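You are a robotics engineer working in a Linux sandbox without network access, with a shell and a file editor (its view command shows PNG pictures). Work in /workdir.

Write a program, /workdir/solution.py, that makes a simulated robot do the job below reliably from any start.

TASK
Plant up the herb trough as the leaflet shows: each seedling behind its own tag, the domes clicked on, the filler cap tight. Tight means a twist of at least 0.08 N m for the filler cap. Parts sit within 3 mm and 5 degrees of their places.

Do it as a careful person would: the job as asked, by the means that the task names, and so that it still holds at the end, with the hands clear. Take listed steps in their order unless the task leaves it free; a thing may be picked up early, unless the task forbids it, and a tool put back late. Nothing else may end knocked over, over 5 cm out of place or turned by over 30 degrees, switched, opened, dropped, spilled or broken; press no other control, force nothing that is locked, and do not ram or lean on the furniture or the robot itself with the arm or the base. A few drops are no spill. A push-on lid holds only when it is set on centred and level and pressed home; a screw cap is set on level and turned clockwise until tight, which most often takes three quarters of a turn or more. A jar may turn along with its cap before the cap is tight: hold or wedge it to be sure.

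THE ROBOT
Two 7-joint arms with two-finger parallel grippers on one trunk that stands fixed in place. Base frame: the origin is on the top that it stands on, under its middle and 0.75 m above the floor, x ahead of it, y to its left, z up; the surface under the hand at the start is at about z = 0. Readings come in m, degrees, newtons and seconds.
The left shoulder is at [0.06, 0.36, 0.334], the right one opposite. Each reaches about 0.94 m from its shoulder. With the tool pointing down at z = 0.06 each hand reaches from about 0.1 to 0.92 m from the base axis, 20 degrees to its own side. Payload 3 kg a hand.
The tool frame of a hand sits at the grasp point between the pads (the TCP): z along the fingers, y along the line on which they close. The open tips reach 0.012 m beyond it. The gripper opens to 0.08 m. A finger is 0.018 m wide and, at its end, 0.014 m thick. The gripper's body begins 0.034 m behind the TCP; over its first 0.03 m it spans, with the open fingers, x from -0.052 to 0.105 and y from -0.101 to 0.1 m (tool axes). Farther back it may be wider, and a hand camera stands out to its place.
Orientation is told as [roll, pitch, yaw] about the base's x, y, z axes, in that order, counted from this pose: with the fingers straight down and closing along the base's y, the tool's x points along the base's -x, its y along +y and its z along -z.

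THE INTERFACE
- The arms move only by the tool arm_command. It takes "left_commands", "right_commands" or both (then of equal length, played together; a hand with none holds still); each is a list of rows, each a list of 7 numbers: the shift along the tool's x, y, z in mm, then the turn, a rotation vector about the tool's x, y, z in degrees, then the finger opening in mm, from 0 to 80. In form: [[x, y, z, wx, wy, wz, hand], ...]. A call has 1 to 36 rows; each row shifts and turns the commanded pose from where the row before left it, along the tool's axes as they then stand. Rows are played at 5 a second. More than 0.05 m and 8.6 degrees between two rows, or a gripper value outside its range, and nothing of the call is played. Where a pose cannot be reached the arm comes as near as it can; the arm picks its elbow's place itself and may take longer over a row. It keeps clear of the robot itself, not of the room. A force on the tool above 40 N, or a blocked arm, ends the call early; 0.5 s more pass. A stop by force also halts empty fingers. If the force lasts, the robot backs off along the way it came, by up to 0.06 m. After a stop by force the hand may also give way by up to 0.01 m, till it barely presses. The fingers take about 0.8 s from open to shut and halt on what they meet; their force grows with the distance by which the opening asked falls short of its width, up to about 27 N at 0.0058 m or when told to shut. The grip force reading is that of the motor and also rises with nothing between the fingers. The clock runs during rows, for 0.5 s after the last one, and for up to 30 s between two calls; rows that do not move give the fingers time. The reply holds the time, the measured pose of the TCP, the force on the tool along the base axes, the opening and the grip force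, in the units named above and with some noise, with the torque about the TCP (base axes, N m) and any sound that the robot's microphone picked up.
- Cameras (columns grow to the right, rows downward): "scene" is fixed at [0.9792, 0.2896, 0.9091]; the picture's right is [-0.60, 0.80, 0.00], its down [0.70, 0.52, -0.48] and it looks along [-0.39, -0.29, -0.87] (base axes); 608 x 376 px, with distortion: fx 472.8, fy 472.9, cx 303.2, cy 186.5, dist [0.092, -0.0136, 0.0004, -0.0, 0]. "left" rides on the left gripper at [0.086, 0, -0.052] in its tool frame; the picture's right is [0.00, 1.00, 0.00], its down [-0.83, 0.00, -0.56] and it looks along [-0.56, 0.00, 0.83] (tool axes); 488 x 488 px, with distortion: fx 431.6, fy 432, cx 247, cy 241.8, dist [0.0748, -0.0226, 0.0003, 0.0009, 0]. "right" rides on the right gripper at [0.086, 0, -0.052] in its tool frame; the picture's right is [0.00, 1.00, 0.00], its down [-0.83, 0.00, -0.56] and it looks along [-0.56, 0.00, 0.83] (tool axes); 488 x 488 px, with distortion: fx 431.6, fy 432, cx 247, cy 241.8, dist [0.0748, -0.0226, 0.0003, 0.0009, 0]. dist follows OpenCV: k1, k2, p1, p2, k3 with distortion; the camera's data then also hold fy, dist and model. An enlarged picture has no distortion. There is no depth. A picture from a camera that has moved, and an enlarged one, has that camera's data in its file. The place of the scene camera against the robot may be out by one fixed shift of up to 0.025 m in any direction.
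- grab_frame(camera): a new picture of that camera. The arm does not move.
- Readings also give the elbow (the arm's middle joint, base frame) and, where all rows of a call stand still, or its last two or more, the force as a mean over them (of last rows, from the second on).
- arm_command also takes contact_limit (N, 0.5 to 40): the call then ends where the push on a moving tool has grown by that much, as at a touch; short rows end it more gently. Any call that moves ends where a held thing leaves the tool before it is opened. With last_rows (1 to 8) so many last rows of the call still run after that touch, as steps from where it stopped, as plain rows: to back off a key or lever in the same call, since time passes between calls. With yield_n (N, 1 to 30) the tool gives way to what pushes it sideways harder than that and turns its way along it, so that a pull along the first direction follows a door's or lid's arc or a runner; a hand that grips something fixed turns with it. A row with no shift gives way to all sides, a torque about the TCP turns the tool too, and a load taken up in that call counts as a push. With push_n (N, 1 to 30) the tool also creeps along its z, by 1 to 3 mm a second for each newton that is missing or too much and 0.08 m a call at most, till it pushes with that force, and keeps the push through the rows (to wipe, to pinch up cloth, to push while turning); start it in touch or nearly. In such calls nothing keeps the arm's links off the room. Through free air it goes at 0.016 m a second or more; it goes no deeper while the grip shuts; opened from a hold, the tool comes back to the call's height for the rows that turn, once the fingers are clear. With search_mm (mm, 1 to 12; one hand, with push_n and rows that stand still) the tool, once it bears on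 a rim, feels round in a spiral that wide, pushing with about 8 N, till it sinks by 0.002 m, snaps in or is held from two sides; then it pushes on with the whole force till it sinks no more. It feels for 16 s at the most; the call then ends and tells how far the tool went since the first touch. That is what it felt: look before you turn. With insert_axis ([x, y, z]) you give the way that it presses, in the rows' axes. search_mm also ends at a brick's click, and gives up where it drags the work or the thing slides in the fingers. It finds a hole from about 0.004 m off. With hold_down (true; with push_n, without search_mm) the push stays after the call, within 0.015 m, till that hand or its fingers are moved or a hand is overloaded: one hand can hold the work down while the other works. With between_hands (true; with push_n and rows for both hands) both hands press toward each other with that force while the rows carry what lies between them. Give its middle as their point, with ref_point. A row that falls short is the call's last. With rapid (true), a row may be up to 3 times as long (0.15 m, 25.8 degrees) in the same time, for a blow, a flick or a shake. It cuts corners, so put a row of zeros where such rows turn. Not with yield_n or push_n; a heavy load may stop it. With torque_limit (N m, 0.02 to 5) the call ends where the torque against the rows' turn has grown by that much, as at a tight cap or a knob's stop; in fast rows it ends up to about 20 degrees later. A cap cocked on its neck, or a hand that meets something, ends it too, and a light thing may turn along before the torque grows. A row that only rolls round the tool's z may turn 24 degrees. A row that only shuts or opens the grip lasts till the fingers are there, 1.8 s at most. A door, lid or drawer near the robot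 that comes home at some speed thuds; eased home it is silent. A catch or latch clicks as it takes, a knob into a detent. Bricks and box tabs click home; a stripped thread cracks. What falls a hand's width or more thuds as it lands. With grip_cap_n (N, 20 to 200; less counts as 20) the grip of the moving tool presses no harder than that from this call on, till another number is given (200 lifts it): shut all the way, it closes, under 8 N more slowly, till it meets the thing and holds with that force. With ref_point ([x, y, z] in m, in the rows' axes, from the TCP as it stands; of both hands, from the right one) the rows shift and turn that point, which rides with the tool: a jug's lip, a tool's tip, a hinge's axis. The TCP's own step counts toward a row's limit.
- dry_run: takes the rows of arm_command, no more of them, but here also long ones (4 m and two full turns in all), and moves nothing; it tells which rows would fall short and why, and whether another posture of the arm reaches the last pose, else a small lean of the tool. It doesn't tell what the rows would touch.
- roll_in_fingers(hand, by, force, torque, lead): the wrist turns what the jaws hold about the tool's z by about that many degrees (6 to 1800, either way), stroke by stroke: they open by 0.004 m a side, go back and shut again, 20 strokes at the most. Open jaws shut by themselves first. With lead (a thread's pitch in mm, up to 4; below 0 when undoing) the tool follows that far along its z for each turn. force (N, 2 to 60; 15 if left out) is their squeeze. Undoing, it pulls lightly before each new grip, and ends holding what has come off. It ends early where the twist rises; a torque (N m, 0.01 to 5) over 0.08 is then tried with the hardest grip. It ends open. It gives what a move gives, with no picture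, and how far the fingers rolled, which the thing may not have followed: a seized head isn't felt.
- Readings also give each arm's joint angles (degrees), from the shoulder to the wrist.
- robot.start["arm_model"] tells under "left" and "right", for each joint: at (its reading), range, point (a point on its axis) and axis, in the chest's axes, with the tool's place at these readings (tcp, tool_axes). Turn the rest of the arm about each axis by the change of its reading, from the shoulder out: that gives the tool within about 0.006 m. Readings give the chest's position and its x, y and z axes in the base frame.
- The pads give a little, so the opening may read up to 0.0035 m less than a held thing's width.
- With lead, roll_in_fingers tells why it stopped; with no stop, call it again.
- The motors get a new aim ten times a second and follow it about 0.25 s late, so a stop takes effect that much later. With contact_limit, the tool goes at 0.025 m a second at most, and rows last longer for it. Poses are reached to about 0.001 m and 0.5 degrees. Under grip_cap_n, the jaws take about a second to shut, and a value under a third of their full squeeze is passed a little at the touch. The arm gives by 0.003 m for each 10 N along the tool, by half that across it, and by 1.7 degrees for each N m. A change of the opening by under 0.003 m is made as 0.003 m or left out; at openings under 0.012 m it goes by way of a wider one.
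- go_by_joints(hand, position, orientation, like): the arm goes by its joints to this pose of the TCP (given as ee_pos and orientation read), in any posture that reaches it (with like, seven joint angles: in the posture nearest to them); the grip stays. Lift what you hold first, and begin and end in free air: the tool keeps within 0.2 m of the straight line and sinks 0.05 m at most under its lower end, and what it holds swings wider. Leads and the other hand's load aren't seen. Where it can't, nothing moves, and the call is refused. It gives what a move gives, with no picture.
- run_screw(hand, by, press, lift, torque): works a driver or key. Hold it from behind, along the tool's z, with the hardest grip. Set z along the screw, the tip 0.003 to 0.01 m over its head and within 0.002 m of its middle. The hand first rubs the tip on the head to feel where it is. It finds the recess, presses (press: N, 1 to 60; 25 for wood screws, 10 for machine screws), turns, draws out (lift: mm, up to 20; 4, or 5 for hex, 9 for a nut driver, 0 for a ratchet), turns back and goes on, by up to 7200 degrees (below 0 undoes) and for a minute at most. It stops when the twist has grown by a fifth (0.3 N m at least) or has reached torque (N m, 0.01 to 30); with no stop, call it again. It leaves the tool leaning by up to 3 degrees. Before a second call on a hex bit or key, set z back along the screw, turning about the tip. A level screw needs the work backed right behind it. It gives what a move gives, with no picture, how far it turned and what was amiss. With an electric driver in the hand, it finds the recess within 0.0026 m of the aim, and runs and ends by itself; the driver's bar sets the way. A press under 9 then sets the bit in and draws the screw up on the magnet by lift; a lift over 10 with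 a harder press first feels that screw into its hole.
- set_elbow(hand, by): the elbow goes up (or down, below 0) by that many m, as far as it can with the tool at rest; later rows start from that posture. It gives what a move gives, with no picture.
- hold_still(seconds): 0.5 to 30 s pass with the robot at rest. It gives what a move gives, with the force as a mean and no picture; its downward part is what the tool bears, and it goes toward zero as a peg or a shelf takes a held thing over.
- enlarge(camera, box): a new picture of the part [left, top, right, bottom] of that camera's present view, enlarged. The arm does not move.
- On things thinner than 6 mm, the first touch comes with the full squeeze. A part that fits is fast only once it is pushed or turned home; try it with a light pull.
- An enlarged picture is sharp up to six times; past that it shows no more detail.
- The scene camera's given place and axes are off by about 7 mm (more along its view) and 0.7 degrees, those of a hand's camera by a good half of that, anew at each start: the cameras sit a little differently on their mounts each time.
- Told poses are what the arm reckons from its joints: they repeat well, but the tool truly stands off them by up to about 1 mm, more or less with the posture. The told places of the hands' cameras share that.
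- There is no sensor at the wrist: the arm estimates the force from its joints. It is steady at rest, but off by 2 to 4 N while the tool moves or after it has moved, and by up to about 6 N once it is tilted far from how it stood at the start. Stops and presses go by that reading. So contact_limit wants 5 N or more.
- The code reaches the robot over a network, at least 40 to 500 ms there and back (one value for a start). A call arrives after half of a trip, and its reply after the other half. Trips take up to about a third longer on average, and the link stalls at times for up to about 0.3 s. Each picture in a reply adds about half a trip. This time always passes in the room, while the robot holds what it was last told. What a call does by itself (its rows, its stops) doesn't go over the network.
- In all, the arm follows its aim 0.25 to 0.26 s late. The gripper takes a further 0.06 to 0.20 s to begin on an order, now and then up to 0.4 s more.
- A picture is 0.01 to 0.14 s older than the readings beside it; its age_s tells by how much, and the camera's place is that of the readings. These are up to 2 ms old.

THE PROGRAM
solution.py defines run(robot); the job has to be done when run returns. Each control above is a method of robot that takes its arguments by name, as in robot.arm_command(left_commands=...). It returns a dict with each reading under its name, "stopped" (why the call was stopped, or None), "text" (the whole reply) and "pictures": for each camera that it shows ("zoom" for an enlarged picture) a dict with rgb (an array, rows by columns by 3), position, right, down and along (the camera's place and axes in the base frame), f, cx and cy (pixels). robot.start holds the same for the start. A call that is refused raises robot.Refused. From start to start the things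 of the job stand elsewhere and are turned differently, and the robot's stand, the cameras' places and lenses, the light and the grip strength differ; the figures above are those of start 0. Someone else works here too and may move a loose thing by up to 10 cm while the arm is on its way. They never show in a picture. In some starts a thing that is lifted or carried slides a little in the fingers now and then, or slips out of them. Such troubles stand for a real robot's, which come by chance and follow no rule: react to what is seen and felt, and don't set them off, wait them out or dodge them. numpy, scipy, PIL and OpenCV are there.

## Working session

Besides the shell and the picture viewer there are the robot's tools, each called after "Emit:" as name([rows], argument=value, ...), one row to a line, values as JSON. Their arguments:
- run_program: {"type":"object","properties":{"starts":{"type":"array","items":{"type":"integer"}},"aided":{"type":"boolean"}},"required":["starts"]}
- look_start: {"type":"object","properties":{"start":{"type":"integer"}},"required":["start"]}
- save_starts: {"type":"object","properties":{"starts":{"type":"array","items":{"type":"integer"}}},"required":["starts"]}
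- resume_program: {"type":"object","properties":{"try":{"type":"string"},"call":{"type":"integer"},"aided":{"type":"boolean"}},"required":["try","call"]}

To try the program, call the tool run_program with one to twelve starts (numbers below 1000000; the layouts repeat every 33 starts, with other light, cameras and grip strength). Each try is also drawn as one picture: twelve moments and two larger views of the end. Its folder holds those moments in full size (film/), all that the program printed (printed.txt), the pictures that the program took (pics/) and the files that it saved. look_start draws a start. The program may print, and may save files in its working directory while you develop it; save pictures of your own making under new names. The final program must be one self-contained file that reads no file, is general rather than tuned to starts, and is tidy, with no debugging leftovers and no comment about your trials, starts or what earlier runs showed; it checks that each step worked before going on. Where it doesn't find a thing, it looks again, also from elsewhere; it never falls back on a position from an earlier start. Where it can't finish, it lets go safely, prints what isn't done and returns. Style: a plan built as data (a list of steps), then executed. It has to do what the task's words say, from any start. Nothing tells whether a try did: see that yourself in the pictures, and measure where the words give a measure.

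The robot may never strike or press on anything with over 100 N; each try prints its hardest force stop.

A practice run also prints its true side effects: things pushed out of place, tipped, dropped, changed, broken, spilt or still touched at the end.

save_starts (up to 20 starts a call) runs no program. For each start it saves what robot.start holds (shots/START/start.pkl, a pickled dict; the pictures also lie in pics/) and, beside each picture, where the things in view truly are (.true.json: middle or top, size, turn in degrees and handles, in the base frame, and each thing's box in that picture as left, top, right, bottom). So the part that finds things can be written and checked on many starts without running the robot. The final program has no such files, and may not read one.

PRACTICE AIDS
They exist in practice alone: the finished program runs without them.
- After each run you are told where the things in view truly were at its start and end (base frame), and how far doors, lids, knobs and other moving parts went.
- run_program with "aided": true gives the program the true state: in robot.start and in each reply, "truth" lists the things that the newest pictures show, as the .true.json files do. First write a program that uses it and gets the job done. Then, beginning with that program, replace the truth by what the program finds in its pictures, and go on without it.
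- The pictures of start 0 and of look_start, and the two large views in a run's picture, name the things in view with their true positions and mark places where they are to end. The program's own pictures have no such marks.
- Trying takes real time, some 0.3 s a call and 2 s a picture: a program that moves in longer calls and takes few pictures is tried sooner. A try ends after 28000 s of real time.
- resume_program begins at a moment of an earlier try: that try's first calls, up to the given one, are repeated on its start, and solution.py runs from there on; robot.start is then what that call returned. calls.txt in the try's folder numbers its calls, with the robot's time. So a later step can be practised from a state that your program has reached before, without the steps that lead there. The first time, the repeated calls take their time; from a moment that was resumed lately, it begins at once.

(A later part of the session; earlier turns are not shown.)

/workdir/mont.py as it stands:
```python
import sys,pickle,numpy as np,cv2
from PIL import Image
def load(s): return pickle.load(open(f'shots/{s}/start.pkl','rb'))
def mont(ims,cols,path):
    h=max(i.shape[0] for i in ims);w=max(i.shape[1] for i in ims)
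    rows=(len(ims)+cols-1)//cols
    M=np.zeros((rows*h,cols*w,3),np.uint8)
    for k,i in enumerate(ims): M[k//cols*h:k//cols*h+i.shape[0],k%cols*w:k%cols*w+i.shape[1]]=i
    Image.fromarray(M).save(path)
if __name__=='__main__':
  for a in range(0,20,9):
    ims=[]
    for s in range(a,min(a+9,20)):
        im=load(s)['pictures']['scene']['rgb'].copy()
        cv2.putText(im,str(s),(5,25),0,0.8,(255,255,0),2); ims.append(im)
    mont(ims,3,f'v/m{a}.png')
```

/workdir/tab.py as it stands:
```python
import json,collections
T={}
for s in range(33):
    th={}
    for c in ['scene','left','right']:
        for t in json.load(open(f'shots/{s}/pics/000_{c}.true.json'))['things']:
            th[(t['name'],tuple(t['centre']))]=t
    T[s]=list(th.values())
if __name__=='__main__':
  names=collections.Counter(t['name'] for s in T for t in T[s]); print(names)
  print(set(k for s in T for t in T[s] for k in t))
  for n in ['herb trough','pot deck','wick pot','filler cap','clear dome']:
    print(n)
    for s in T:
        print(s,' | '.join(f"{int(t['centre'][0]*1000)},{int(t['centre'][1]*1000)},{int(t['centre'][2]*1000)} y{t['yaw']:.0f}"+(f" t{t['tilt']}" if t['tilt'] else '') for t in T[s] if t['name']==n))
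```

```bash
cd /workdir; python - <<'E'
from tab import T
import pickle
for s in T:
    print(s,' | '.join(f"{t['name'][:2]}{t['name'].split()[-1][0]} {int(t['centre'][0]*1000)},{int(t['centre'][1]*1000)},{int(t['centre'][2]*1000)} y{t['yaw']:.0f}"+(f" t{t['tilt']}" if t['tilt'] else '') for t in T[s] if 'seedl' in t['name'] or 'tag' in t['name']))
for s in T:
    for t in T[s]:
        if t['name'] in('herb trough leaflet','folded shorts'): print(s,t)
for s in range(0,33):
    d=pickle.load(open(f'shots/{s}/start.pkl','rb'))
    p=d['pictures']
    print(s,d['left_ee_pos'],d['right_ee_pos'],p['scene']['position'],p['scene']['f'],p['left']['f'],p['right']['f'],p['scene']['rgb'].shape[:2],p['left']['rgb'].shape[:2])
E
```

```text
0 bas 562,247,36 y86 | bat 648,326,25 y86 | chs 568,332,38 y86 | cht 636,156,25 y86 | res 556,162,35 y86 | ret 642,241,25 y86
1 bas 539,303,36 y81 | bat 632,374,25 y81 | chs 546,395,38 y-113 | cht 605,206,25 y81 | res 526,219,35 y81 | ret 618,290,25 y81
2 bas 498,300,36 y93 | bat 574,388,25 y93 | chs 494,384,38 y93 | cht 582,218,25 y93 | res 502,215,35 y93 | ret 578,303,25 y93
3 bas 523,258,36 y82 | bat 615,331,25 y82 | chs 536,343,38 y82 | cht 590,163,25 y82 | res 511,174,35 y82 | ret 602,247,25 y82
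4 bas 531,282,36 y88 | bat 614,365,25 y88 | chs 534,367,38 y88 | cht 609,195,25 y88 | res 529,197,35 y88 | ret 611,280,25 y88
5 bas 562,221,36 y99 | bat 628,318,25 y99 | chs 549,305,38 y99 | cht 655,150,25 y99 | res 576,137,35 y99 | ret 641,234,25 y99
6 bas 597,227,36 y81 | bat 689,299,25 y81 | chs 610,311,38 y81 | cht 664,131,25 y81 | res 567,133,35 y48 | ret 676,215,25 y81
7 bas 527,313,36 y88 | bat 610,395,25 y88 | chs 530,398,38 y88 | cht 605,225,25 y88 | res 538,245,35 y142 | ret 607,310,25 y88
8 bas 566,293,36 y93 | bat 642,381,25 y93 | chs 562,378,38 y93 | cht 649,211,25 y93 | res 569,208,35 y93 | ret 646,296,25 y93
9 bas 520,309,36 y97 | bat 590,403,25 y97 | chs 529,384,38 y-114 | cht 610,234,25 y97 | res 530,224,35 y97 | ret 600,318,25 y97
10 bas 560,242,36 y105 | bat 616,344,25 y105 | chs 540,305,38 y-130 | cht 659,180,25 y105 | res 594,146,35 y-3 | ret 637,262,25 y105
11 bas 595,239,36 y74 | bat 695,298,25 y74 | chs 618,320,38 y74 | cht 649,135,25 y74 | res 572,157,35 y74 | ret 672,217,25 y74
12 bas 536,293,36 y83 | bat 626,367,25 y83 | chs 562,373,38 y173 | cht 605,199,25 y83 | res 526,208,35 y83 | ret 615,283,25 y83
13 bas 563,82,36 y88 | bat 647,163,25 y88 | chs 567,167,38 y88 | cht 639,-6,25 y88 | res 559,-3,35 y88 | ret 643,78,25 y88
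14 bas 572,188,36 y89 | bat 654,271,25 y89 | chs 574,273,38 y89 | cht 650,101,25 y89 | res 570,103,35 y89 | ret 652,186,25 y89
15 bas 563,217,36 y103 | bat 623,317,25 y103 | chs 553,321,38 y151 | cht 660,151,25 y103 | res 582,134,35 y103 | ret 641,234,25 y103
16 bas 508,329,36 y86 | bat 594,409,25 y86 | chs 514,414,38 y86 | cht 582,239,25 y86 | res 502,263,35 y-145 | ret 588,324,25 y86
17 bas 583,267,36 y85 | bat 670,345,25 y85 | chs 602,357,38 y142 | cht 655,176,25 y85 | res 575,183,35 y85 | ret 663,260,25 y85
18 bas 563,250,36 y81 | bat 655,322,25 y81 | chs 576,334,38 y81 | cht 629,154,25 y81 | res 550,166,35 y81 | ret 642,238,25 y81
19 bas 537,271,36 y88 | bat 621,353,25 y88 | chs 553,358,38 y-74 | cht 614,183,25 y88 | res 553,170,35 y-131 | ret 617,268,25 y88
20 bas 553,246,36 y86 | bat 638,326,25 y86 | chs 565,348,38 y-177 | cht 627,156,25 y86 | res 547,161,35 y86 | ret 632,241,25 y86
21 bas 551,232,36 y90 | bat 630,317,25 y90 | chs 550,317,38 y90 | cht 631,147,25 y90 | res 551,147,35 y90 | ret 631,232,25 y90
22 bas 564,151,36 y91 | bat 642,238,25 y91 | chs 549,250,38 y105 | cht 646,68,25 y91 | res 566,66,35 y91 | ret 644,153,25 y91
23 bas 554,248,36 y85 | bat 641,326,25 y85 | chs 574,343,38 y-173 | cht 626,157,25 y85 | res 547,164,35 y85 | ret 634,241,25 y85
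24 bas 564,257,36 y88 | bat 648,339,25 y88 | chs 568,342,38 y88 | cht 641,169,25 y88 | res 559,158,35 y0 | ret 644,254,25 y88
25 bas 519,312,36 y89 | bat 600,396,25 y89 | chs 522,380,38 y152 | cht 599,226,25 y89 | res 533,232,35 y-51 | ret 599,311,25 y89
26 bas 562,261,36 y81 | bat 655,332,25 y81 | chs 560,338,38 y-21 | cht 627,164,25 y81 | res 548,177,35 y81 | ret 641,248,25 y81
27 bas 489,363,36 y98 | bat 556,458,25 y98 | chs 477,447,38 y98 | cht 580,289,25 y98 | res 484,285,35 y-11 | ret 568,374,25 y98
28 bas 527,311,36 y91 | bat 605,398,25 y91 | chs 525,396,38 y91 | cht 609,228,25 y91 | res 529,226,35 y91 | ret 607,313,25 y91
29 bas 534,279,36 y91 | bat 613,365,25 y91 | chs 533,364,38 y91 | cht 615,195,25 y91 | res 535,194,35 y91 | ret 614,280,25 y91
30 bas 503,349,36 y101 | bat 565,448,25 y101 | chs 486,432,38 y101 | cht 598,281,25 y101 | res 512,279,35 y61 | ret 581,364,25 y101
31 bas 540,311,36 y96 | bat 611,404,25 y96 | chs 531,396,38 y96 | cht 628,235,25 y96 | res 554,219,35 y58 | ret 620,319,25 y96
32 bas 574,225,36 y84 | bat 661,302,25 y84 | chs 582,309,38 y84 | cht 645,132,25 y84 | res 565,140,35 y84 | ret 653,217,25 y84
8 {'name': 'herb trough leaflet', 'centre': [0.231, -0.054, 0.133], 'size': [0.42, 0.193, 0.265], 'yaw': 80.0, 'tilt': 0, 'foot_top_z': [0.0, 0.265]}
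9 {'name': 'folded shorts', 'centre': [0.509, 0.696, 0.024], 'size': [0.317, 0.278, 0.016], 'yaw': 92.0, 'tilt': 0, 'foot_top_z': [0.016, 0.032]}
16 {'name': 'folded shorts', 'centre': [0.481, 0.713, 0.024], 'size': [0.317, 0.278, 0.016], 'yaw': 94.0, 'tilt': 0, 'foot_top_z': [0.016, 0.032]}
22 {'name': 'folded shorts', 'centre': [0.569, 0.563, 0.024], 'size': [0.317, 0.278, 0.016], 'yaw': 88.0, 'tilt': 0, 'foot_top_z': [0.016, 0.032]}
25 {'name': 'herb trough leaflet', 'centre': [0.227, -0.037, 0.133], 'size': [0.42, 0.193, 0.265], 'yaw': 87.0, 'tilt': 0, 'foot_top_z': [0.0, 0.265]}
29 {'name': 'folded shorts', 'centre': [0.52, 0.67, 0.024], 'size': [0.317, 0.278, 0.016], 'yaw': 94.0, 'tilt': 0, 'foot_top_z': [0.016, 0.032]}
29 {'name': 'folded shorts', 'centre': [0.538, 0.686, 0.008], 'size': [0.317, 0.278, 0.016], 'yaw': 91.0, 'tilt': 0, 'foot_top_z': [-0.003, 0.018]}
30 {'name': 'folded shorts', 'centre': [0.465, 0.723, 0.024], 'size': [0.317, 0.278, 0.016], 'yaw': 95.0, 'tilt': 0, 'foot_top_z': [0.016, 0.032]}
0 [0.4726, 0.3713, 0.3469] [0.6096, -0.0921, 0.2829] [0.9792 0.2896 0.9091] 472.8 431.6 431.6 (376, 608) (488, 488)
1 [0.4835, 0.4665, 0.294] [0.543, -0.0085, 0.3457] [ 0.9272 -0.0381  1.4241] 499.6 431.6 431.6 (376, 608) (488, 488)
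2 [0.4755, 0.4745, 0.3238] [0.6902, -0.0929, 0.3264] [0.701  0.3127 1.0507] 362.5 431.6 431.6 (376, 608) (488, 488)
3 [0.5133, 0.4173, 0.2941] [0.6421, -0.0959, 0.278] [ 0.9529 -0.0128  1.3744] 499.6 431.6 431.6 (376, 608) (488, 488)
4 [0.5545, 0.3795, 0.2609] [0.4806, -0.0669, 0.3619] [ 1.3267 -0.7664  0.8317] 499.6 431.6 431.6 (376, 608) (488, 488)
5 [0.553, 0.3894, 0.262] [0.6571, -0.1154, 0.3596] [1.1374 0.5641 1.1249] 499.6 431.6 431.6 (376, 608) (488, 488)
6 [0.4838, 0.2812, 0.2827] [0.6243, -0.1151, 0.255] [ 0.995  -0.6129  0.8745] 336.5 431.6 431.6 (376, 608) (488, 488)
7 [0.4742, 0.4761, 0.2926] [0.5452, -0.0447, 0.2652] [ 0.7153 -0.1421  1.0719] 378.7 431.6 431.6 (376, 608) (488, 488)
8 [0.4882, 0.4616, 0.3163] [0.5354, -0.02, 0.2615] [ 0.9165 -0.566   0.914 ] 320.2 431.6 431.6 (376, 608) (488, 488)
9 [0.4505, 0.4953, 0.3135] [0.6096, -0.0373, 0.2688] [ 0.9871 -0.0788  1.4361] 499.6 431.6 431.6 (376, 608) (488, 488)
10 [0.5471, 0.3495, 0.2922] [0.6624, -0.0925, 0.3088] [ 0.9488 -0.0572  1.4386] 499.6 431.6 431.6 (376, 608) (488, 488)
11 [0.4453, 0.3727, 0.3172] [0.5711, -0.1585, 0.285] [0.7908 0.0449 1.0616] 414.9 431.6 431.6 (376, 608) (488, 488)
12 [0.4924, 0.4568, 0.2977] [0.4853, -0.0162, 0.3149] [ 0.9001 -0.5155  0.9116] 342.1 431.6 431.6 (376, 608) (488, 488)
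13 [0.5256, 0.1986, 0.2774] [0.5293, -0.3273, 0.3219] [0.964  0.3212 0.7799] 446.3 431.6 431.6 (376, 608) (488, 488)
14 [0.5644, 0.2935, 0.3148] [0.5352, -0.18, 0.2636] [0.9369 0.428  0.8482] 452.3 431.6 431.6 (376, 608) (488, 488)
15 [0.4972, 0.2571, 0.268] [0.5474, -0.1558, 0.3333] [1.0303 0.5161 0.6718] 484.3 431.6 431.6 (376, 608) (488, 488)
16 [0.4398, 0.5078, 0.3241] [0.5988, 0.0279, 0.3141] [0.9468 0.5282 0.8672] 466.5 431.6 431.6 (376, 608) (488, 488)
17 [0.4999, 0.3258, 0.3202] [0.6487, -0.0809, 0.3193] [ 0.7665 -0.1705  1.1032] 393.2 431.6 431.6 (376, 608) (488, 488)
18 [0.4795, 0.3232, 0.3225] [0.5941, -0.1338, 0.3052] [1.0568 0.6859 1.0489] 499.6 431.6 431.6 (376, 608) (488, 488)
19 [0.5427, 0.3955, 0.2584] [0.4843, -0.0156, 0.3254] [0.8793 0.4378 0.8801] 448.6 431.6 431.6 (376, 608) (488, 488)
20 [0.5429, 0.336, 0.3315] [0.6563, -0.0675, 0.3254] [0.978  0.5413 0.7581] 465.3 431.6 431.6 (376, 608) (488, 488)
21 [0.5839, 0.3771, 0.3615] [0.5984, -0.1603, 0.3372] [ 0.8994 -0.8015  0.7241] 324.2 431.6 431.6 (376, 608) (488, 488)
22 [0.612, 0.303, 0.3009] [0.5837, -0.2442, 0.3086] [ 0.9345 -0.0127  1.3637] 499.6 431.6 431.6 (376, 608) (488, 488)
23 [0.5333, 0.3745, 0.2548] [0.6612, -0.0447, 0.261] [0.9546 0.178  1.395 ] 499.6 431.6 431.6 (376, 608) (488, 488)
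24 [0.5225, 0.4219, 0.2884] [0.5411, -0.1309, 0.3197] [ 0.8985 -0.3127  1.3828] 499.6 431.6 431.6 (376, 608) (488, 488)
25 [0.5042, 0.4776, 0.3639] [0.5648, -0.0126, 0.2909] [ 0.7871 -0.0094  1.0783] 499.6 431.6 431.6 (376, 608) (488, 488)
26 [0.5168, 0.3998, 0.3405] [0.5812, -0.1411, 0.2963] [0.7899 0.4718 0.9074] 390.9 431.6 431.6 (376, 608) (488, 488)
27 [0.4035, 0.4619, 0.3638] [0.5523, 0.0566, 0.3136] [0.9504 0.0122 1.3974] 499.6 431.6 431.6 (376, 608) (488, 488)
28 [0.4384, 0.4044, 0.359] [0.5289, -0.0795, 0.3528] [ 0.9605 -0.4795  0.9138] 289.4 431.6 431.6 (376, 608) (488, 488)
29 [0.5127, 0.4074, 0.2557] [0.6881, -0.1061, 0.3258] [0.7919 0.0889 1.0953] 429.9 431.6 431.6 (376, 608) (488, 488)
30 [0.4323, 0.5155, 0.3641] [0.6941, -0.0436, 0.2746] [0.9738 0.0415 1.4168] 499.6 431.6 431.6 (376, 608) (488, 488)
31 [0.4929, 0.4569, 0.2738] [0.629, -0.0033, 0.2678] [ 0.9098 -0.0949  1.0451] 400.3 431.6 431.6 (376, 608) (488, 488)
32 [0.5794, 0.3398, 0.2613] [0.6175, -0.1014, 0.3115] [ 0.9133 -0.1845  1.4252] 499.6 431.6 431.6 (376, 608) (488, 488)
```

```bash
cd /workdir; cat > solution.py <<'E'
import numpy as np, pickle
def run(robot):
    print({k:v for k,v in robot.start.items() if k=='truth'})
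    for box in [(280,0,480,200),(290,10,390,110),(370,40,470,140),(275,70,375,170),(330,100,430,200),(110,50,290,180),(210,120,360,240),(280,190,500,376)]:
        r=robot.enlarge(camera='scene',box=list(box))
        p=r['pictures']['zoom']
        print(r['text'],r.keys(),{k:(v if k!='rgb' else v.shape) for k,v in p.items()})
E
```

```text
(no output)
```

Emit:
run_program(starts=[13], aided=true)

```text
start 13: the program ran to its end; ended at 1 s after 8 calls; force stops 0; side effects: none; picture: runs/004_start13/film.png
truly, at the start (base frame, m): herb trough middle [0.551, -0.233, 0.031], turned 99.0 degrees; pot deck middle [0.54, -0.651, 0.025], turned -179.0 degrees; wick pot middle [0.665, -0.444, 0.032], turned 135.0 degrees; basil seedling middle [0.563, 0.082, 0.036], turned 88.0 degrees; basil tag middle [0.647, 0.163, 0.025], turned 88.0 degrees; wick pot middle [0.554, -0.509, 0.032], turned 88.0 degrees; chive seedling middle [0.567, 0.167, 0.038], turned 88.0 degrees; chive tag middle [0.639, -0.006, 0.025], turned 88.0 degrees; wick pot middle [0.438, -0.478, 0.032], turned 129.0 degrees; red kale seedling middle [0.559, -0.003, 0.035], turned 88.0 degrees; red kale tag middle [0.643, 0.078, 0.025], turned 88.0 degrees; filler cap middle [0.556, -0.44, 0.013], turned 88.0 degrees; clear dome middle [0.464, 0.001, 0.047], turned 88.0 degrees; clear dome middle [0.468, 0.086, 0.047], turned 88.0 degrees; clear dome middle [0.472, 0.171, 0.047], turned 88.0 degrees; parts tray middle [0.553, 0.082, 0.012], turned 88.0 degrees
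truly, at the end (base frame, m): herb trough middle [0.551, -0.233, 0.031], turned 99.0 degrees; pot deck middle [0.54, -0.651, 0.025], turned -179.0 degrees; wick pot middle [0.665, -0.444, 0.032], turned 135.0 degrees; basil seedling middle [0.563, 0.082, 0.036], turned 88.0 degrees; basil tag middle [0.647, 0.163, 0.025], turned 88.0 degrees; wick pot middle [0.554, -0.509, 0.032], turned 88.0 degrees; chive seedling middle [0.567, 0.167, 0.038], turned 88.0 degrees; chive tag middle [0.639, -0.006, 0.025], turned 88.0 degrees; wick pot middle [0.438, -0.478, 0.032], turned 129.0 degrees; red kale seedling middle [0.559, -0.003, 0.035], turned 88.0 degrees; red kale tag middle [0.643, 0.078, 0.025], turned 88.0 degrees; filler cap middle [0.556, -0.44, 0.013], turned 88.0 degrees; clear dome middle [0.464, 0.001, 0.047], turned 88.0 degrees; clear dome middle [0.468, 0.086, 0.047], turned 88.0 degrees; clear dome middle [0.472, 0.171, 0.047], turned 88.0 degrees; parts tray middle [0.553, 0.082, 0.012], turned 88.0 degrees
, 'f': 1718.8, 'cx': 163.1, 'cy': 670.5, 'age_s': 0.036, 'rgb': (378, 608, 3)}
3.82 times; it has an f, cx and cy of its own dict_keys(['stopped', 'text', '3.82 times; it has an f, cx and cy of its own', 'truth', 'pictures']) {'position': array([0.964 , 0.3212, 0.7799]), 'right': array([-0.7513,  0.66  ,  0.    ]), 'down': array([ 0.4941,  0.5624, -0.663 ]), 'along': array([-0.4376, -0.4981, -0.7486]), 'f': 1703.7, 'cx': -136.4, 'cy': 552.9, 'age_s': 0.022, 'rgb': (378, 608, 3)}
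3.81 times; it has an f, cx and cy of its own dict_keys(['stopped', 'text', '3.81 times; it has an f, cx and cy of its own', 'truth', 'pictures']) {'position': array([0.964 , 0.3212, 0.7799]), 'right': array([-0.7513,  0.66  ,  0.    ]), 'down': array([ 0.4941,  0.5624, -0.663 ]), 'along': array([-0.4376, -0.4981, -0.7486]), 'f': 1698.2, 'cx': 221.2, 'cy': 440.3, 'age_s': 0.042, 'rgb': (378, 608, 3)}
3.79 times; it has an f, cx and cy of its own dict_keys(['stopped', 'text', '3.79 times; it has an f, cx and cy of its own', 'truth', 'pictures']) {'position': array([0.964 , 0.3212, 0.7799]), 'right': array([-0.7513,  0.66  ,  0.    ]), 'down': array([ 0.4941,  0.5624, -0.663 ]), 'along': array([-0.4376, -0.4981, -0.7486]), 'f': 1691.4, 'cx': 14.7, 'cy': 326.4, 'age_s': 0.028, 'rgb': (378, 608, 3)}
2.93 times; it has an f, cx and cy of its own dict_keys(['stopped', 'text', '2.93 times; it has an f, cx and cy of its own', 'truth', 'pictures']) {'position': array([0.964 , 0.3212, 0.7799]), 'right': array([-0.7513,  0.66  ,  0.    ]), 'down': array([ 0.4941,  0.5624, -0.663 ]), 'along': array([-0.4376, -0.4981, -0.7486]), 'f': 1306.6, 'cx': 601.4, 'cy': 396.3, 'age_s': 0.048, 'rgb': (378, 608, 3)}
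3.15 times; it has an f, cx and cy of its own dict_keys(['stopped', 'text', '3.15 times; it has an f, cx and cy of its own', 'truth', 'pictures']) {'position': array([0.964 , 0.3212, 0.7799]), 'right': array([-0.7513,  0.66  ,  0.    ]), 'down': array([ 0.4941,  0.5624, -0.663 ]), 'along': array([-0.4376, -0.4981, -0.7486]), 'f': 1407.8, 'cx': 360.9, 'cy': 209.1, 'age_s': 0.044, 'rgb': (378, 608, 3)}
2.06 times; it has an f, cx and cy of its own dict_keys(['stopped', 'text', '2.06 times; it has an f, cx and cy of its own', 'truth', 'pictures']) {'position': array([0.964 , 0.3212, 0.7799]), 'right': array([-0.7513,  0.66  ,  0.    ]), 'down': array([ 0.4941,  0.5624, -0.663 ]), 'along': array([-0.4376, -0.4981, -0.7486]), 'f': 920.9, 'cx': 128.1, 'cy': -7.1, 'age_s': 0.02, 'rgb': (378, 608, 3)}
```

```bash
cd /workdir; ls -R runs/004_start13; head -c 3000 runs/004_start13/printed.txt; python - <<'E'
from mont import mont
import glob,numpy as np
from PIL import Image
fs=sorted(glob.glob('runs/004_start13/pics/*zoom.png'))
mont([np.array(Image.open(f).convert('RGB')) for f in fs],3,'v/a.png')
E
```

```text
runs/004_start13:
calls.txt
film
film.png
pics
printed.txt
solution.py

runs/004_start13/film:
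00_0s.png
01_0s.png
02_0s.png
03_0s.png
04_0s.png
05_0s.png
06_1s.png
07_1s.png
08_1s.png
09_1s.png
10_1s.png
11_1s.png

runs/004_start13/pics:
000_left.json
000_left.png
000_right.json
000_right.png
000_scene.json
000_scene.png
001_zoom.json
001_zoom.png
002_zoom.json
002_zoom.png
003_zoom.json
003_zoom.png
004_zoom.json
004_zoom.png
005_zoom.json
005_zoom.png
006_zoom.json
006_zoom.png
007_zoom.json
007_zoom.png
008_zoom.json
008_zoom.png
{'truth': [{'name': 'herb trough', 'centre': [0.551, -0.233, 0.031], 'size': [0.276, 0.108, 0.062], 'yaw': 99.0, 'tilt': 0, 'foot_top_z': [0.0, 0.062]}, {'name': 'pot deck', 'centre': [0.54, -0.651, 0.025], 'size': [0.264, 0.096, 0.022], 'yaw': -179.0, 'tilt': 0, 'foot_top_z': [0.014, 0.036]}, {'name': 'wick pot', 'centre': [0.665, -0.444, 0.032], 'size': [0.057, 0.057, 0.053], 'yaw': 135.0, 'tilt': 0, 'foot_top_z': [0.005, 0.058]}, {'name': 'basil seedling', 'centre': [0.563, 0.082, 0.036], 'size': [0.033, 0.033, 0.062], 'yaw': 88.0, 'tilt': 0, 'foot_top_z': [0.005, 0.067]}, {'name': 'basil tag', 'centre': [0.647, 0.163, 0.025], 'size': [0.04, 0.003, 0.038], 'yaw': 88.0, 'tilt': 0, 'foot_top_z': [0.006, 0.044]}, {'name': 'wick pot', 'centre': [0.554, -0.509, 0.032], 'size': [0.057, 0.057, 0.053], 'yaw': 88.0, 'tilt': 0, 'foot_top_z': [0.005, 0.058]}, {'name': 'chive seedling', 'centre': [0.567, 0.167, 0.038], 'size': [0.033, 0.033, 0.066], 'yaw': 88.0, 'tilt': 0, 'foot_top_z': [0.005, 0.071]}, {'name': 'chive tag', 'centre': [0.639, -0.006, 0.025], 'size': [0.04, 0.003, 0.038], 'yaw': 88.0, 'tilt': 0, 'foot_top_z': [0.006, 0.044]}, {'name': 'wick pot', 'centre': [0.438, -0.478, 0.032], 'size': [0.057, 0.057, 0.053], 'yaw': 129.0, 'tilt': 0, 'foot_top_z': [0.005, 0.058]}, {'name': 'red kale seedling', 'centre': [0.559, -0.003, 0.035],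 'size': [0.033, 0.033, 0.06], 'yaw': 88.0, 'tilt': 0, 'foot_top_z': [0.005, 0.065]}, {'name': 'red kale tag', 'centre': [0.643, 0.078, 0.025], 'size': [0.04, 0.003, 0.038], 'yaw': 88.0, 'tilt': 0, 'foot_top_z': [0.006, 0.044]}, {'name': 'filler cap', 'centre': [0.556, -0.44, 0.013], 'size': [0.03, 0.03, 0.016], 'yaw': 88.0, 'tilt': 0, 'foot_top_z': [0.005, 0.021]}, {'name': 'clear dome', 'centre': [0.464, 0.001, 0.047], 'size': [0.058, 0.058, 0.083], 'yaw': 88.0, 'tilt': 0, 'foot_top_z': [0.005, 0.088]}, {'name': 'clear dome', 'centre': [0.468, 0.086, 0.047], 'size': [0.058, 0.058, 0.083], 'yaw': 88.0, 'tilt': 0, 'foot_top_z': [0.005, 0.088]}, {'name': 'clear dome', 'centre': [0.472, 0.171, 0.047], 'size': [0.058, 0.058, 0.083], 'yaw': 88.0, 'tilt': 0, 'foot_top_z': [0.005, 0.088]}, {'name': 'parts tray', 'centre': [0.553, 0.082, 0.012], 'size': [0.27, 0.29, 0.024], 'yaw': 88.0, 'tilt': 0, 'foot_top_z': [0.0, 0.024]}]}
1.91 times; it has an f, cx and cy of its own dict_keys(['stopped', 'text', '1.91 times; it has an f, cx and cy of its own', 'truth', 'pictures']) {'position': array([0.964 , 0.3212, 0.7799]), 'right': array([-0.7513,  0.66  ,  0.    ]), 'down': array([ 0.4941,  0.5624, -0.663 ]), 'along': array([-0.4376, -0.4981, -0.7486]), 'f': 854.6, 'cx': 159.2, 'cy': 351.7, 'age_s': 0.017, 'rgb': (378, 608, 3)}
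3.85 times; it has an f, cx and cy of its own dict_keys(['stopped', 'text', '3.85 times; it has an f, cx and cy of its own', 'truth', 'pictures']) {'position': array([0.964 , 0.3212, 0.7799]), 'right': array([-0.7513,  0.66  ,  0.    ]), 'down': array([ 0.4941,  0.5624, -0.663 ]), 'along': array([-0.4376, 
```

View /workdir/v/a.png

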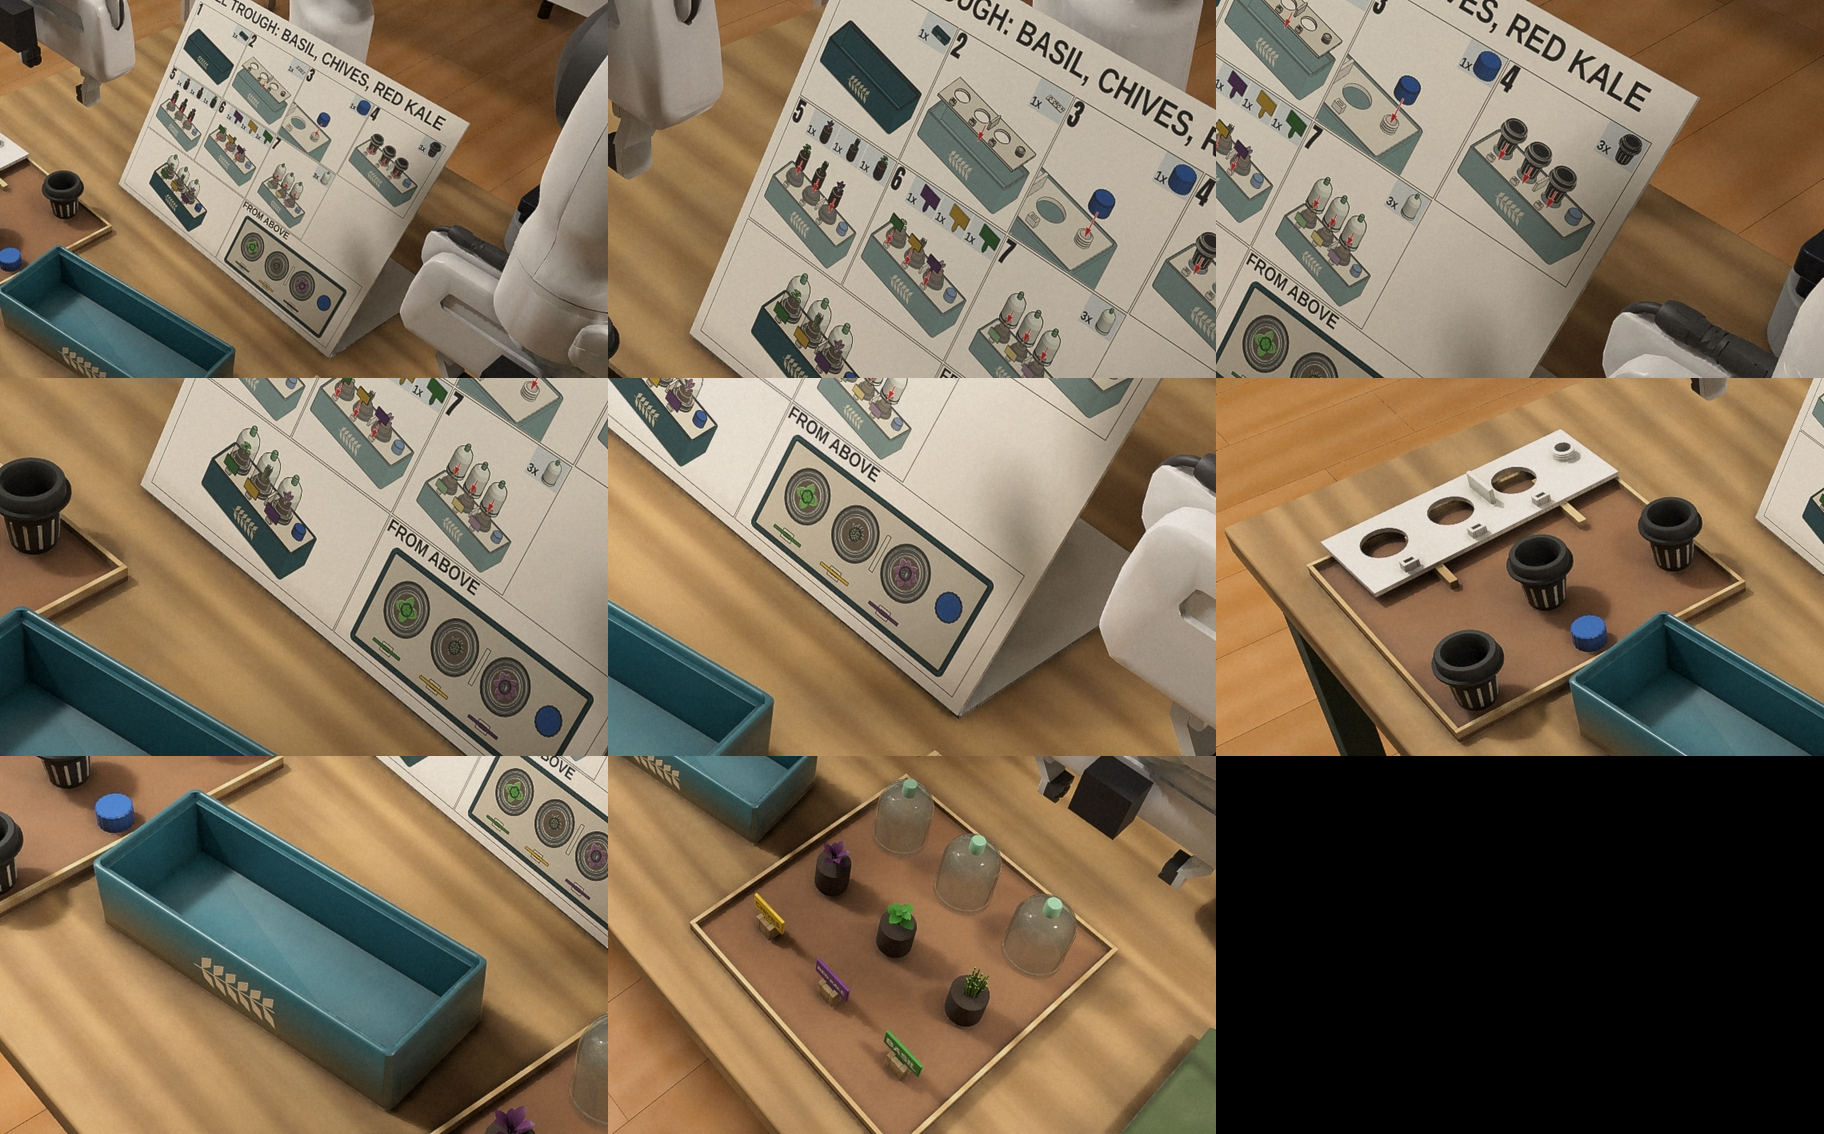

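```bash
cd /workdir; cat > base0.py <<'E'
import numpy as np, pickle, time
from scipy.spatial.transform import Rotation as Rot
R0=np.diag([-1.,1,-1])
def ori(yaw=0,pitch=0,roll=0):
    return Rot.from_euler('z',yaw,degrees=True).as_matrix()@Rot.from_euler('xy',[roll,pitch],degrees=True).as_matrix()@R0
class Bot:
    def __init__(s,robot):
        s.r=robot; s.last=dict(robot.start); s.grip={h:s.last[h+'_grip_width']*1000 for h in('left','right')}; s.log=[]
    def upd(s,r):
        s.last.update(r); return r
    def pose(s,h):
        return np.array(s.last[h+'_ee_pos']),Rot.from_euler('xyz',s.last[h+'_orientation'],degrees=True).as_matrix()@R0
    def rows(s,p,R,p1,R1,g,step=0.04,astep=8):
        rv=Rot.from_matrix(R.T@R1).as_rotvec()
        n=int(max(1,np.ceil(np.linalg.norm(p1-p)/step),np.ceil(np.degrees(np.linalg.norm(rv))/astep)))
        out=[];Rk=R
        for k in range(n):
            out.append([*map(float,Rk.T@(p1-p)/n*1000),*map(float,np.degrees(rv)/n),float(g)])
            Rk=Rk@Rot.from_rotvec(rv/n).as_matrix()
        return out
    def play(s,h,rows,**kw):
        for i in range(0,len(rows),36):
            t=time.time()
            r=s.upd(s.r.arm_command(**{h+'_commands':rows[i:i+36]},**kw))
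            print(h,'t',r['time'],'pos',r[h+'_ee_pos'],r[h+'_orientation'],'F',r[h+'_contact_force'],'M',r[h+'_moment'],'g',r[h+'_grip_width'],r[h+'_grip_force'],'stop',r['stopped'],[k for k in r if not(k.startswith(('left_','right_','chest')) or k in('time','stopped','text','truth','pictures'))],list(r.get('pictures',{})),round(time.time()-t,1))
            if r['stopped']: break
        return r
    def go(s,h,*wps,g=None,step=0.04,astep=8,still=0,**kw):
        if g is not None: s.grip[h]=g
        p,R=s.pose(h);rows=[]
        for p1,R1 in wps:
            p1=np.array(p1,float);R1=R if R1 is None else R1
            rows+=s.rows(p,R,p1,R1,s.grip[h],step,astep);p,R=p1,R1
        rows+=[[0,0,0,0,0,0,float(s.grip[h])]]*still
        return s.play(h,rows,**kw)
    def setgrip(s,h,g,**kw):
        s.grip[h]=g
        return s.play(h,[[0,0,0,0,0,0,float(g)]]*2,**kw)
    def zoom(s,cam,pt,half,tag=''):
        c=s.r.grab_frame(camera=cam)['pictures'][cam]
        d=np.array(pt)-c['position'];z=d@c['along']
        u=c['cx']+c['f']*d@c['right']/z;v=c['cy']+c['f']*d@c['down']/z;h=c['f']*half/z
        H,W=c['rgb'].shape[:2]
        r=s.r.enlarge(camera=cam,box=[int(max(0,u-h)),int(max(0,v-h)),int(min(W,u+h)),int(min(H,v+h))])
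        s.log.append((tag,cam,r['pictures']['zoom'],s.pose(cam) if cam!='scene' else None,r.get('truth')))
        return r['pictures']['zoom']
    def truth(s,name):
        return [t for t in s.r.start['truth'] if t['name']==name]
    def save(s):
        pickle.dump(s.log,open('log.pkl','wb'))
E
cat base0.py > solution.py; cat >> solution.py <<'E'
CAM=np.array([0.086,0,-0.052]);AL=np.array([-0.563,0,0.8265])
def aim(pt,dist,R):
    return np.array(pt)-R@(CAM+dist*AL),R
def run(robot):
    b=Bot(robot)
    deck=b.truth('pot deck')[0]['centre']
    r=b.go('right',aim(deck,0.4,ori(0,34.3)),still=1)
    print(r['text'])
    b.zoom('right',deck,0.15,'deck')
    for dx in(-0.09,0,0.09):
        b.zoom('right',np.array(deck)+[dx,0,0],0.06,'deck')
    b.go('right',aim(deck,0.32,ori(-90,-10)),still=1)
    for dx in(-0.09,0,0.09):
        b.zoom('right',np.array(deck)+[dx,0,0],0.05,'deck')
    pot=b.truth('wick pot')[1]['centre']
    b.go('right',aim(pot,0.3,ori(0,34.3)),still=1)
    b.zoom('right',pot,0.04,'pot')
    cap=b.truth('filler cap')[0]['centre']
    b.zoom('right',cap,0.03,'cap')
    b.go('right',aim(pot,0.27,ori(0,-25)),still=1)
    b.zoom('right',pot,0.04,'pot')
    b.zoom('right',cap,0.03,'cap')
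    tr=b.truth('herb trough')[0]['centre']
    b.go('right',aim(tr,0.4,ori(0,34.3)),still=1)
    b.zoom('right',tr,0.15,'trough')
    b.zoom('right',np.array(tr)+[0,0.11,0.03],0.06,'trough')
    b.go('right',([0.5,-0.5,0.3],ori()))
    s=b.truth('basil seedling')[0]['centre']
    b.go('left',aim(s,0.4,ori(0,34.3)),still=1)
    b.zoom('left',s,0.15,'tray')
    b.zoom('left',s,0.04,'tray')
    b.zoom('left',b.truth('clear dome')[1]['centre'],0.04,'tray')
    b.go('left',aim(s,0.3,ori(-80,0)),aim(s,0.3,ori(-130,-20)),still=1)
    for n in['basil seedling','chive seedling','red kale seedling','basil tag','clear dome']:
        b.zoom('left',b.truth(n)[-1]['centre'],0.05 if 'dome' in n else 0.04,n)
    b.save()
E
```

```text
(no output)
```

Emit:
run_program(starts=[3], aided=true)

```text
start 3: the program ran to its end; ended at 38 s after 50 calls; force stops 0; side effects: none; picture: runs/005_start3/film.png
truly, at the start (base frame, m): herb trough middle [0.456, -0.047, 0.031], turned 84.0 degrees; pot deck middle [0.484, -0.424, 0.025], turned -177.0 degrees; wick pot middle [0.574, -0.235, 0.032], turned 152.0 degrees; basil seedling middle [0.523, 0.258, 0.036], turned 82.0 degrees; basil tag middle [0.615, 0.331, 0.025], turned 82.0 degrees; wick pot middle [0.478, -0.318, 0.032], turned 93.0 degrees; chive seedling middle [0.536, 0.343, 0.038], turned 82.0 degrees; chive tag middle [0.59, 0.163, 0.025], turned 82.0 degrees; wick pot middle [0.384, -0.311, 0.032], turned -94.0 degrees; red kale seedling middle [0.511, 0.174, 0.035], turned 82.0 degrees; red kale tag middle [0.602, 0.247, 0.025], turned 82.0 degrees; filler cap middle [0.459, -0.249, 0.013], turned 128.0 degrees; clear dome middle [0.417, 0.188, 0.047], turned 82.0 degrees; clear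 dome middle [0.429, 0.272, 0.047], turned 82.0 degrees; clear dome middle [0.442, 0.356, 0.047], turned 82.0 degrees; parts tray middle [0.513, 0.26, 0.012], turned 82.0 degrees
truly, at the end (base frame, m): herb trough middle [0.456, -0.047, 0.031], turned 84.0 degrees; pot deck middle [0.484, -0.424, 0.025], turned -177.0 degrees; wick pot middle [0.574, -0.235, 0.032], turned 152.0 degrees; basil seedling middle [0.523, 0.258, 0.036], turned 82.0 degrees; basil tag middle [0.615, 0.331, 0.025], turned 82.0 degrees; wick pot middle [0.478, -0.318, 0.032], turned 93.0 degrees; chive seedling middle [0.536, 0.343, 0.038], turned 82.0 degrees; chive tag middle [0.59, 0.163, 0.025], turned 82.0 degrees; wick pot middle [0.384, -0.311, 0.032], turned -94.0 degrees; red kale seedling middle [0.511, 0.174, 0.035], turned 82.0 degrees; red kale tag middle [0.602, 0.247, 0.025], turned 82.0 degrees; filler cap middle [0.459, -0.249, 0.013], turned 128.0 degrees; clear dome middle [0.417, 0.188, 0.047], turned 82.0 degrees; clear dome middle [0.429, 0.272, 0.047], turned 82.0 degrees; clear dome middle [0.442, 0.356, 0.047], turned 82.0 degrees; parts tray middle [0.513, 0.26, 0.012], turned 82.0 degrees
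right t 2.7 pos [0.5256, -0.424, 0.334] [0.0, 34.2, 0.1] F [-0.2, -0.2, -0.4] M [-0.16, 0.03, -0.12] g 0.0799 0.1 stop None ["right joints allow a turn about the tool's z of"] [] 1.4
time: 2.7
left_ee_pos: [0.5135, 0.417, 0.2941]
left_orientation: [0.0, 0.0, 0.0]
left_contact_force: [0.3, -0.3, 0.4]
left_moment: [-0.01, -0.16, 0.09]
left_grip_width: 0.0799
left_grip_force: 0.0
left_joint angles: [-8.3, -12.9, 1.1, 138.9, 0.3, 53.9, -7.4]
left_elbow: [0.0701, 0.3599, 0.66]
right_ee_pos: [0.5256, -0.424, 0.334]
right_orientation: [0.0, 34.2, 0.1]
right_contact_force: [-0.2, -0.2, -0.4]
right_moment: [-0.16, 0.03, -0.12]
right_grip_width: 0.0799
right_grip_force: 0.1
right_joint angles: [1.3, 8.6, -7.9, 105.4, -2.8, 100.1, -6.6]
right_elbow: [0.1879, -0.3689, 0.6342]
right joints allow a turn about the tool's z of: [120.0, -200.0]
chest position: [-0.0001, 0.0001, 0.334]
chest axes: [[1.0, -0.0001, 0.0], [0.0001, 1.0, 0.0], [0.0, 0.0, 1.0]]
right t 8.8 pos [0.4846, -0.2944, 0.2176] [0.0, -10.2, -90.1] F [0.3, -1.3, -1.4] M [0.06, 0.12, 0.1] g 0.0799 0.1 stop None ["right joints allow a turn about the tool's z of"] [] 1.9
right t 14.2 pos [0.5195, -0.3188, 0.2399] [0.2, 34.4, 0.0] F [0.7, 0.0, -0.3] M [-0.29, 0.1, -0.16] g 0.0799 0.0 stop None ["right joints allow a turn about the tool's z of"] [] 1.9
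right t 17.7 pos [0.3877, -0.3176, 0.1799] [-0.2, -10.6, 0.0] F [1.3, 0.5, -0.2] M [-0.03, 0.1, 0.03] g 0.0799 0.0 stop None ['right hand out of reach, approached as far as the arm can', "right joints allow a turn about the tool's z of"] [] 1.3
right t 21.7 pos [0.4975, -0.048, 0.3395] [0.2, 34.4, 0.5] F [-1.5, -0.5, 0.8] M [-0.2, -0.27, -0.24] g 0.0799 0.0 stop None ["right joints allow a turn about the tool's z of"] [] 1.5
right t 26.1 pos [0.4977, -0.501, 0.3] [0.0, -0.2, -0.4] F [0.5, 0.0, -1.2] M [-0.1, 0.08, -0.15] g 0.0799 0.0 stop None ["right joints allow a turn about the tool's z of"] [] 1.8
left t 28.1 pos [0.5651, 0.258, 0.3443] [-0.1, 34.4, -0.1] F [3.4, 2.0, 0.5] M [-0.18, 0.12, 0.2] g 0.0799 0.1 stop None ["left joints allow a turn about the tool's z of"] [] 1.2
left t 34.6 pos [0.6155, 0.3695, 0.1922] [0.0, -20.0, -129.9] F [1.0, 0.7, -0.3] M [0.07, 0.2, 0.08] g 0.0799 0.1 stop None ["left joints allow a turn about the tool's z of"] [] 2.4
```

```bash
cd /workdir; ls runs/005_start3; cat > ml.py <<'E'
import sys,pickle
from mont import mont
L=pickle.load(open(sys.argv[1]+'/log.pkl','rb'))
a,b=int(sys.argv[2]),int(sys.argv[3])
mont([l[2]['rgb'] for l in L[a:b]],int(sys.argv[4]) if len(sys.argv)>4 else 4,sys.argv[5] if len(sys.argv)>5 else 'v/a.png')
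print(len(L),[(l[0],round(l[2]['f'])) for l in L[a:b]])
E
python ml.py runs/005_start3 0 13 4; python ml.py runs/005_start3 13 25 4 v/b.png
```

```text
calls.txt
film
film.png
log.pkl
pics
printed.txt
solution.py
21 [('deck', 658), ('deck', 1624), ('deck', 1622), ('deck', 1636), ('deck', 1566), ('deck', 1563), ('deck', 1567), ('pot', 1833), ('cap', 2597), ('pot', 1575), ('cap', 2139), ('trough', 656), ('trough', 1511)]
21 [('tray', 655), ('tray', 2423), ('tray', 2374), ('basil seedling', 1834), ('chive seedling', 1464), ('red kale seedling', 2204), ('basil tag', 1302), ('clear dome', 1352)]
```

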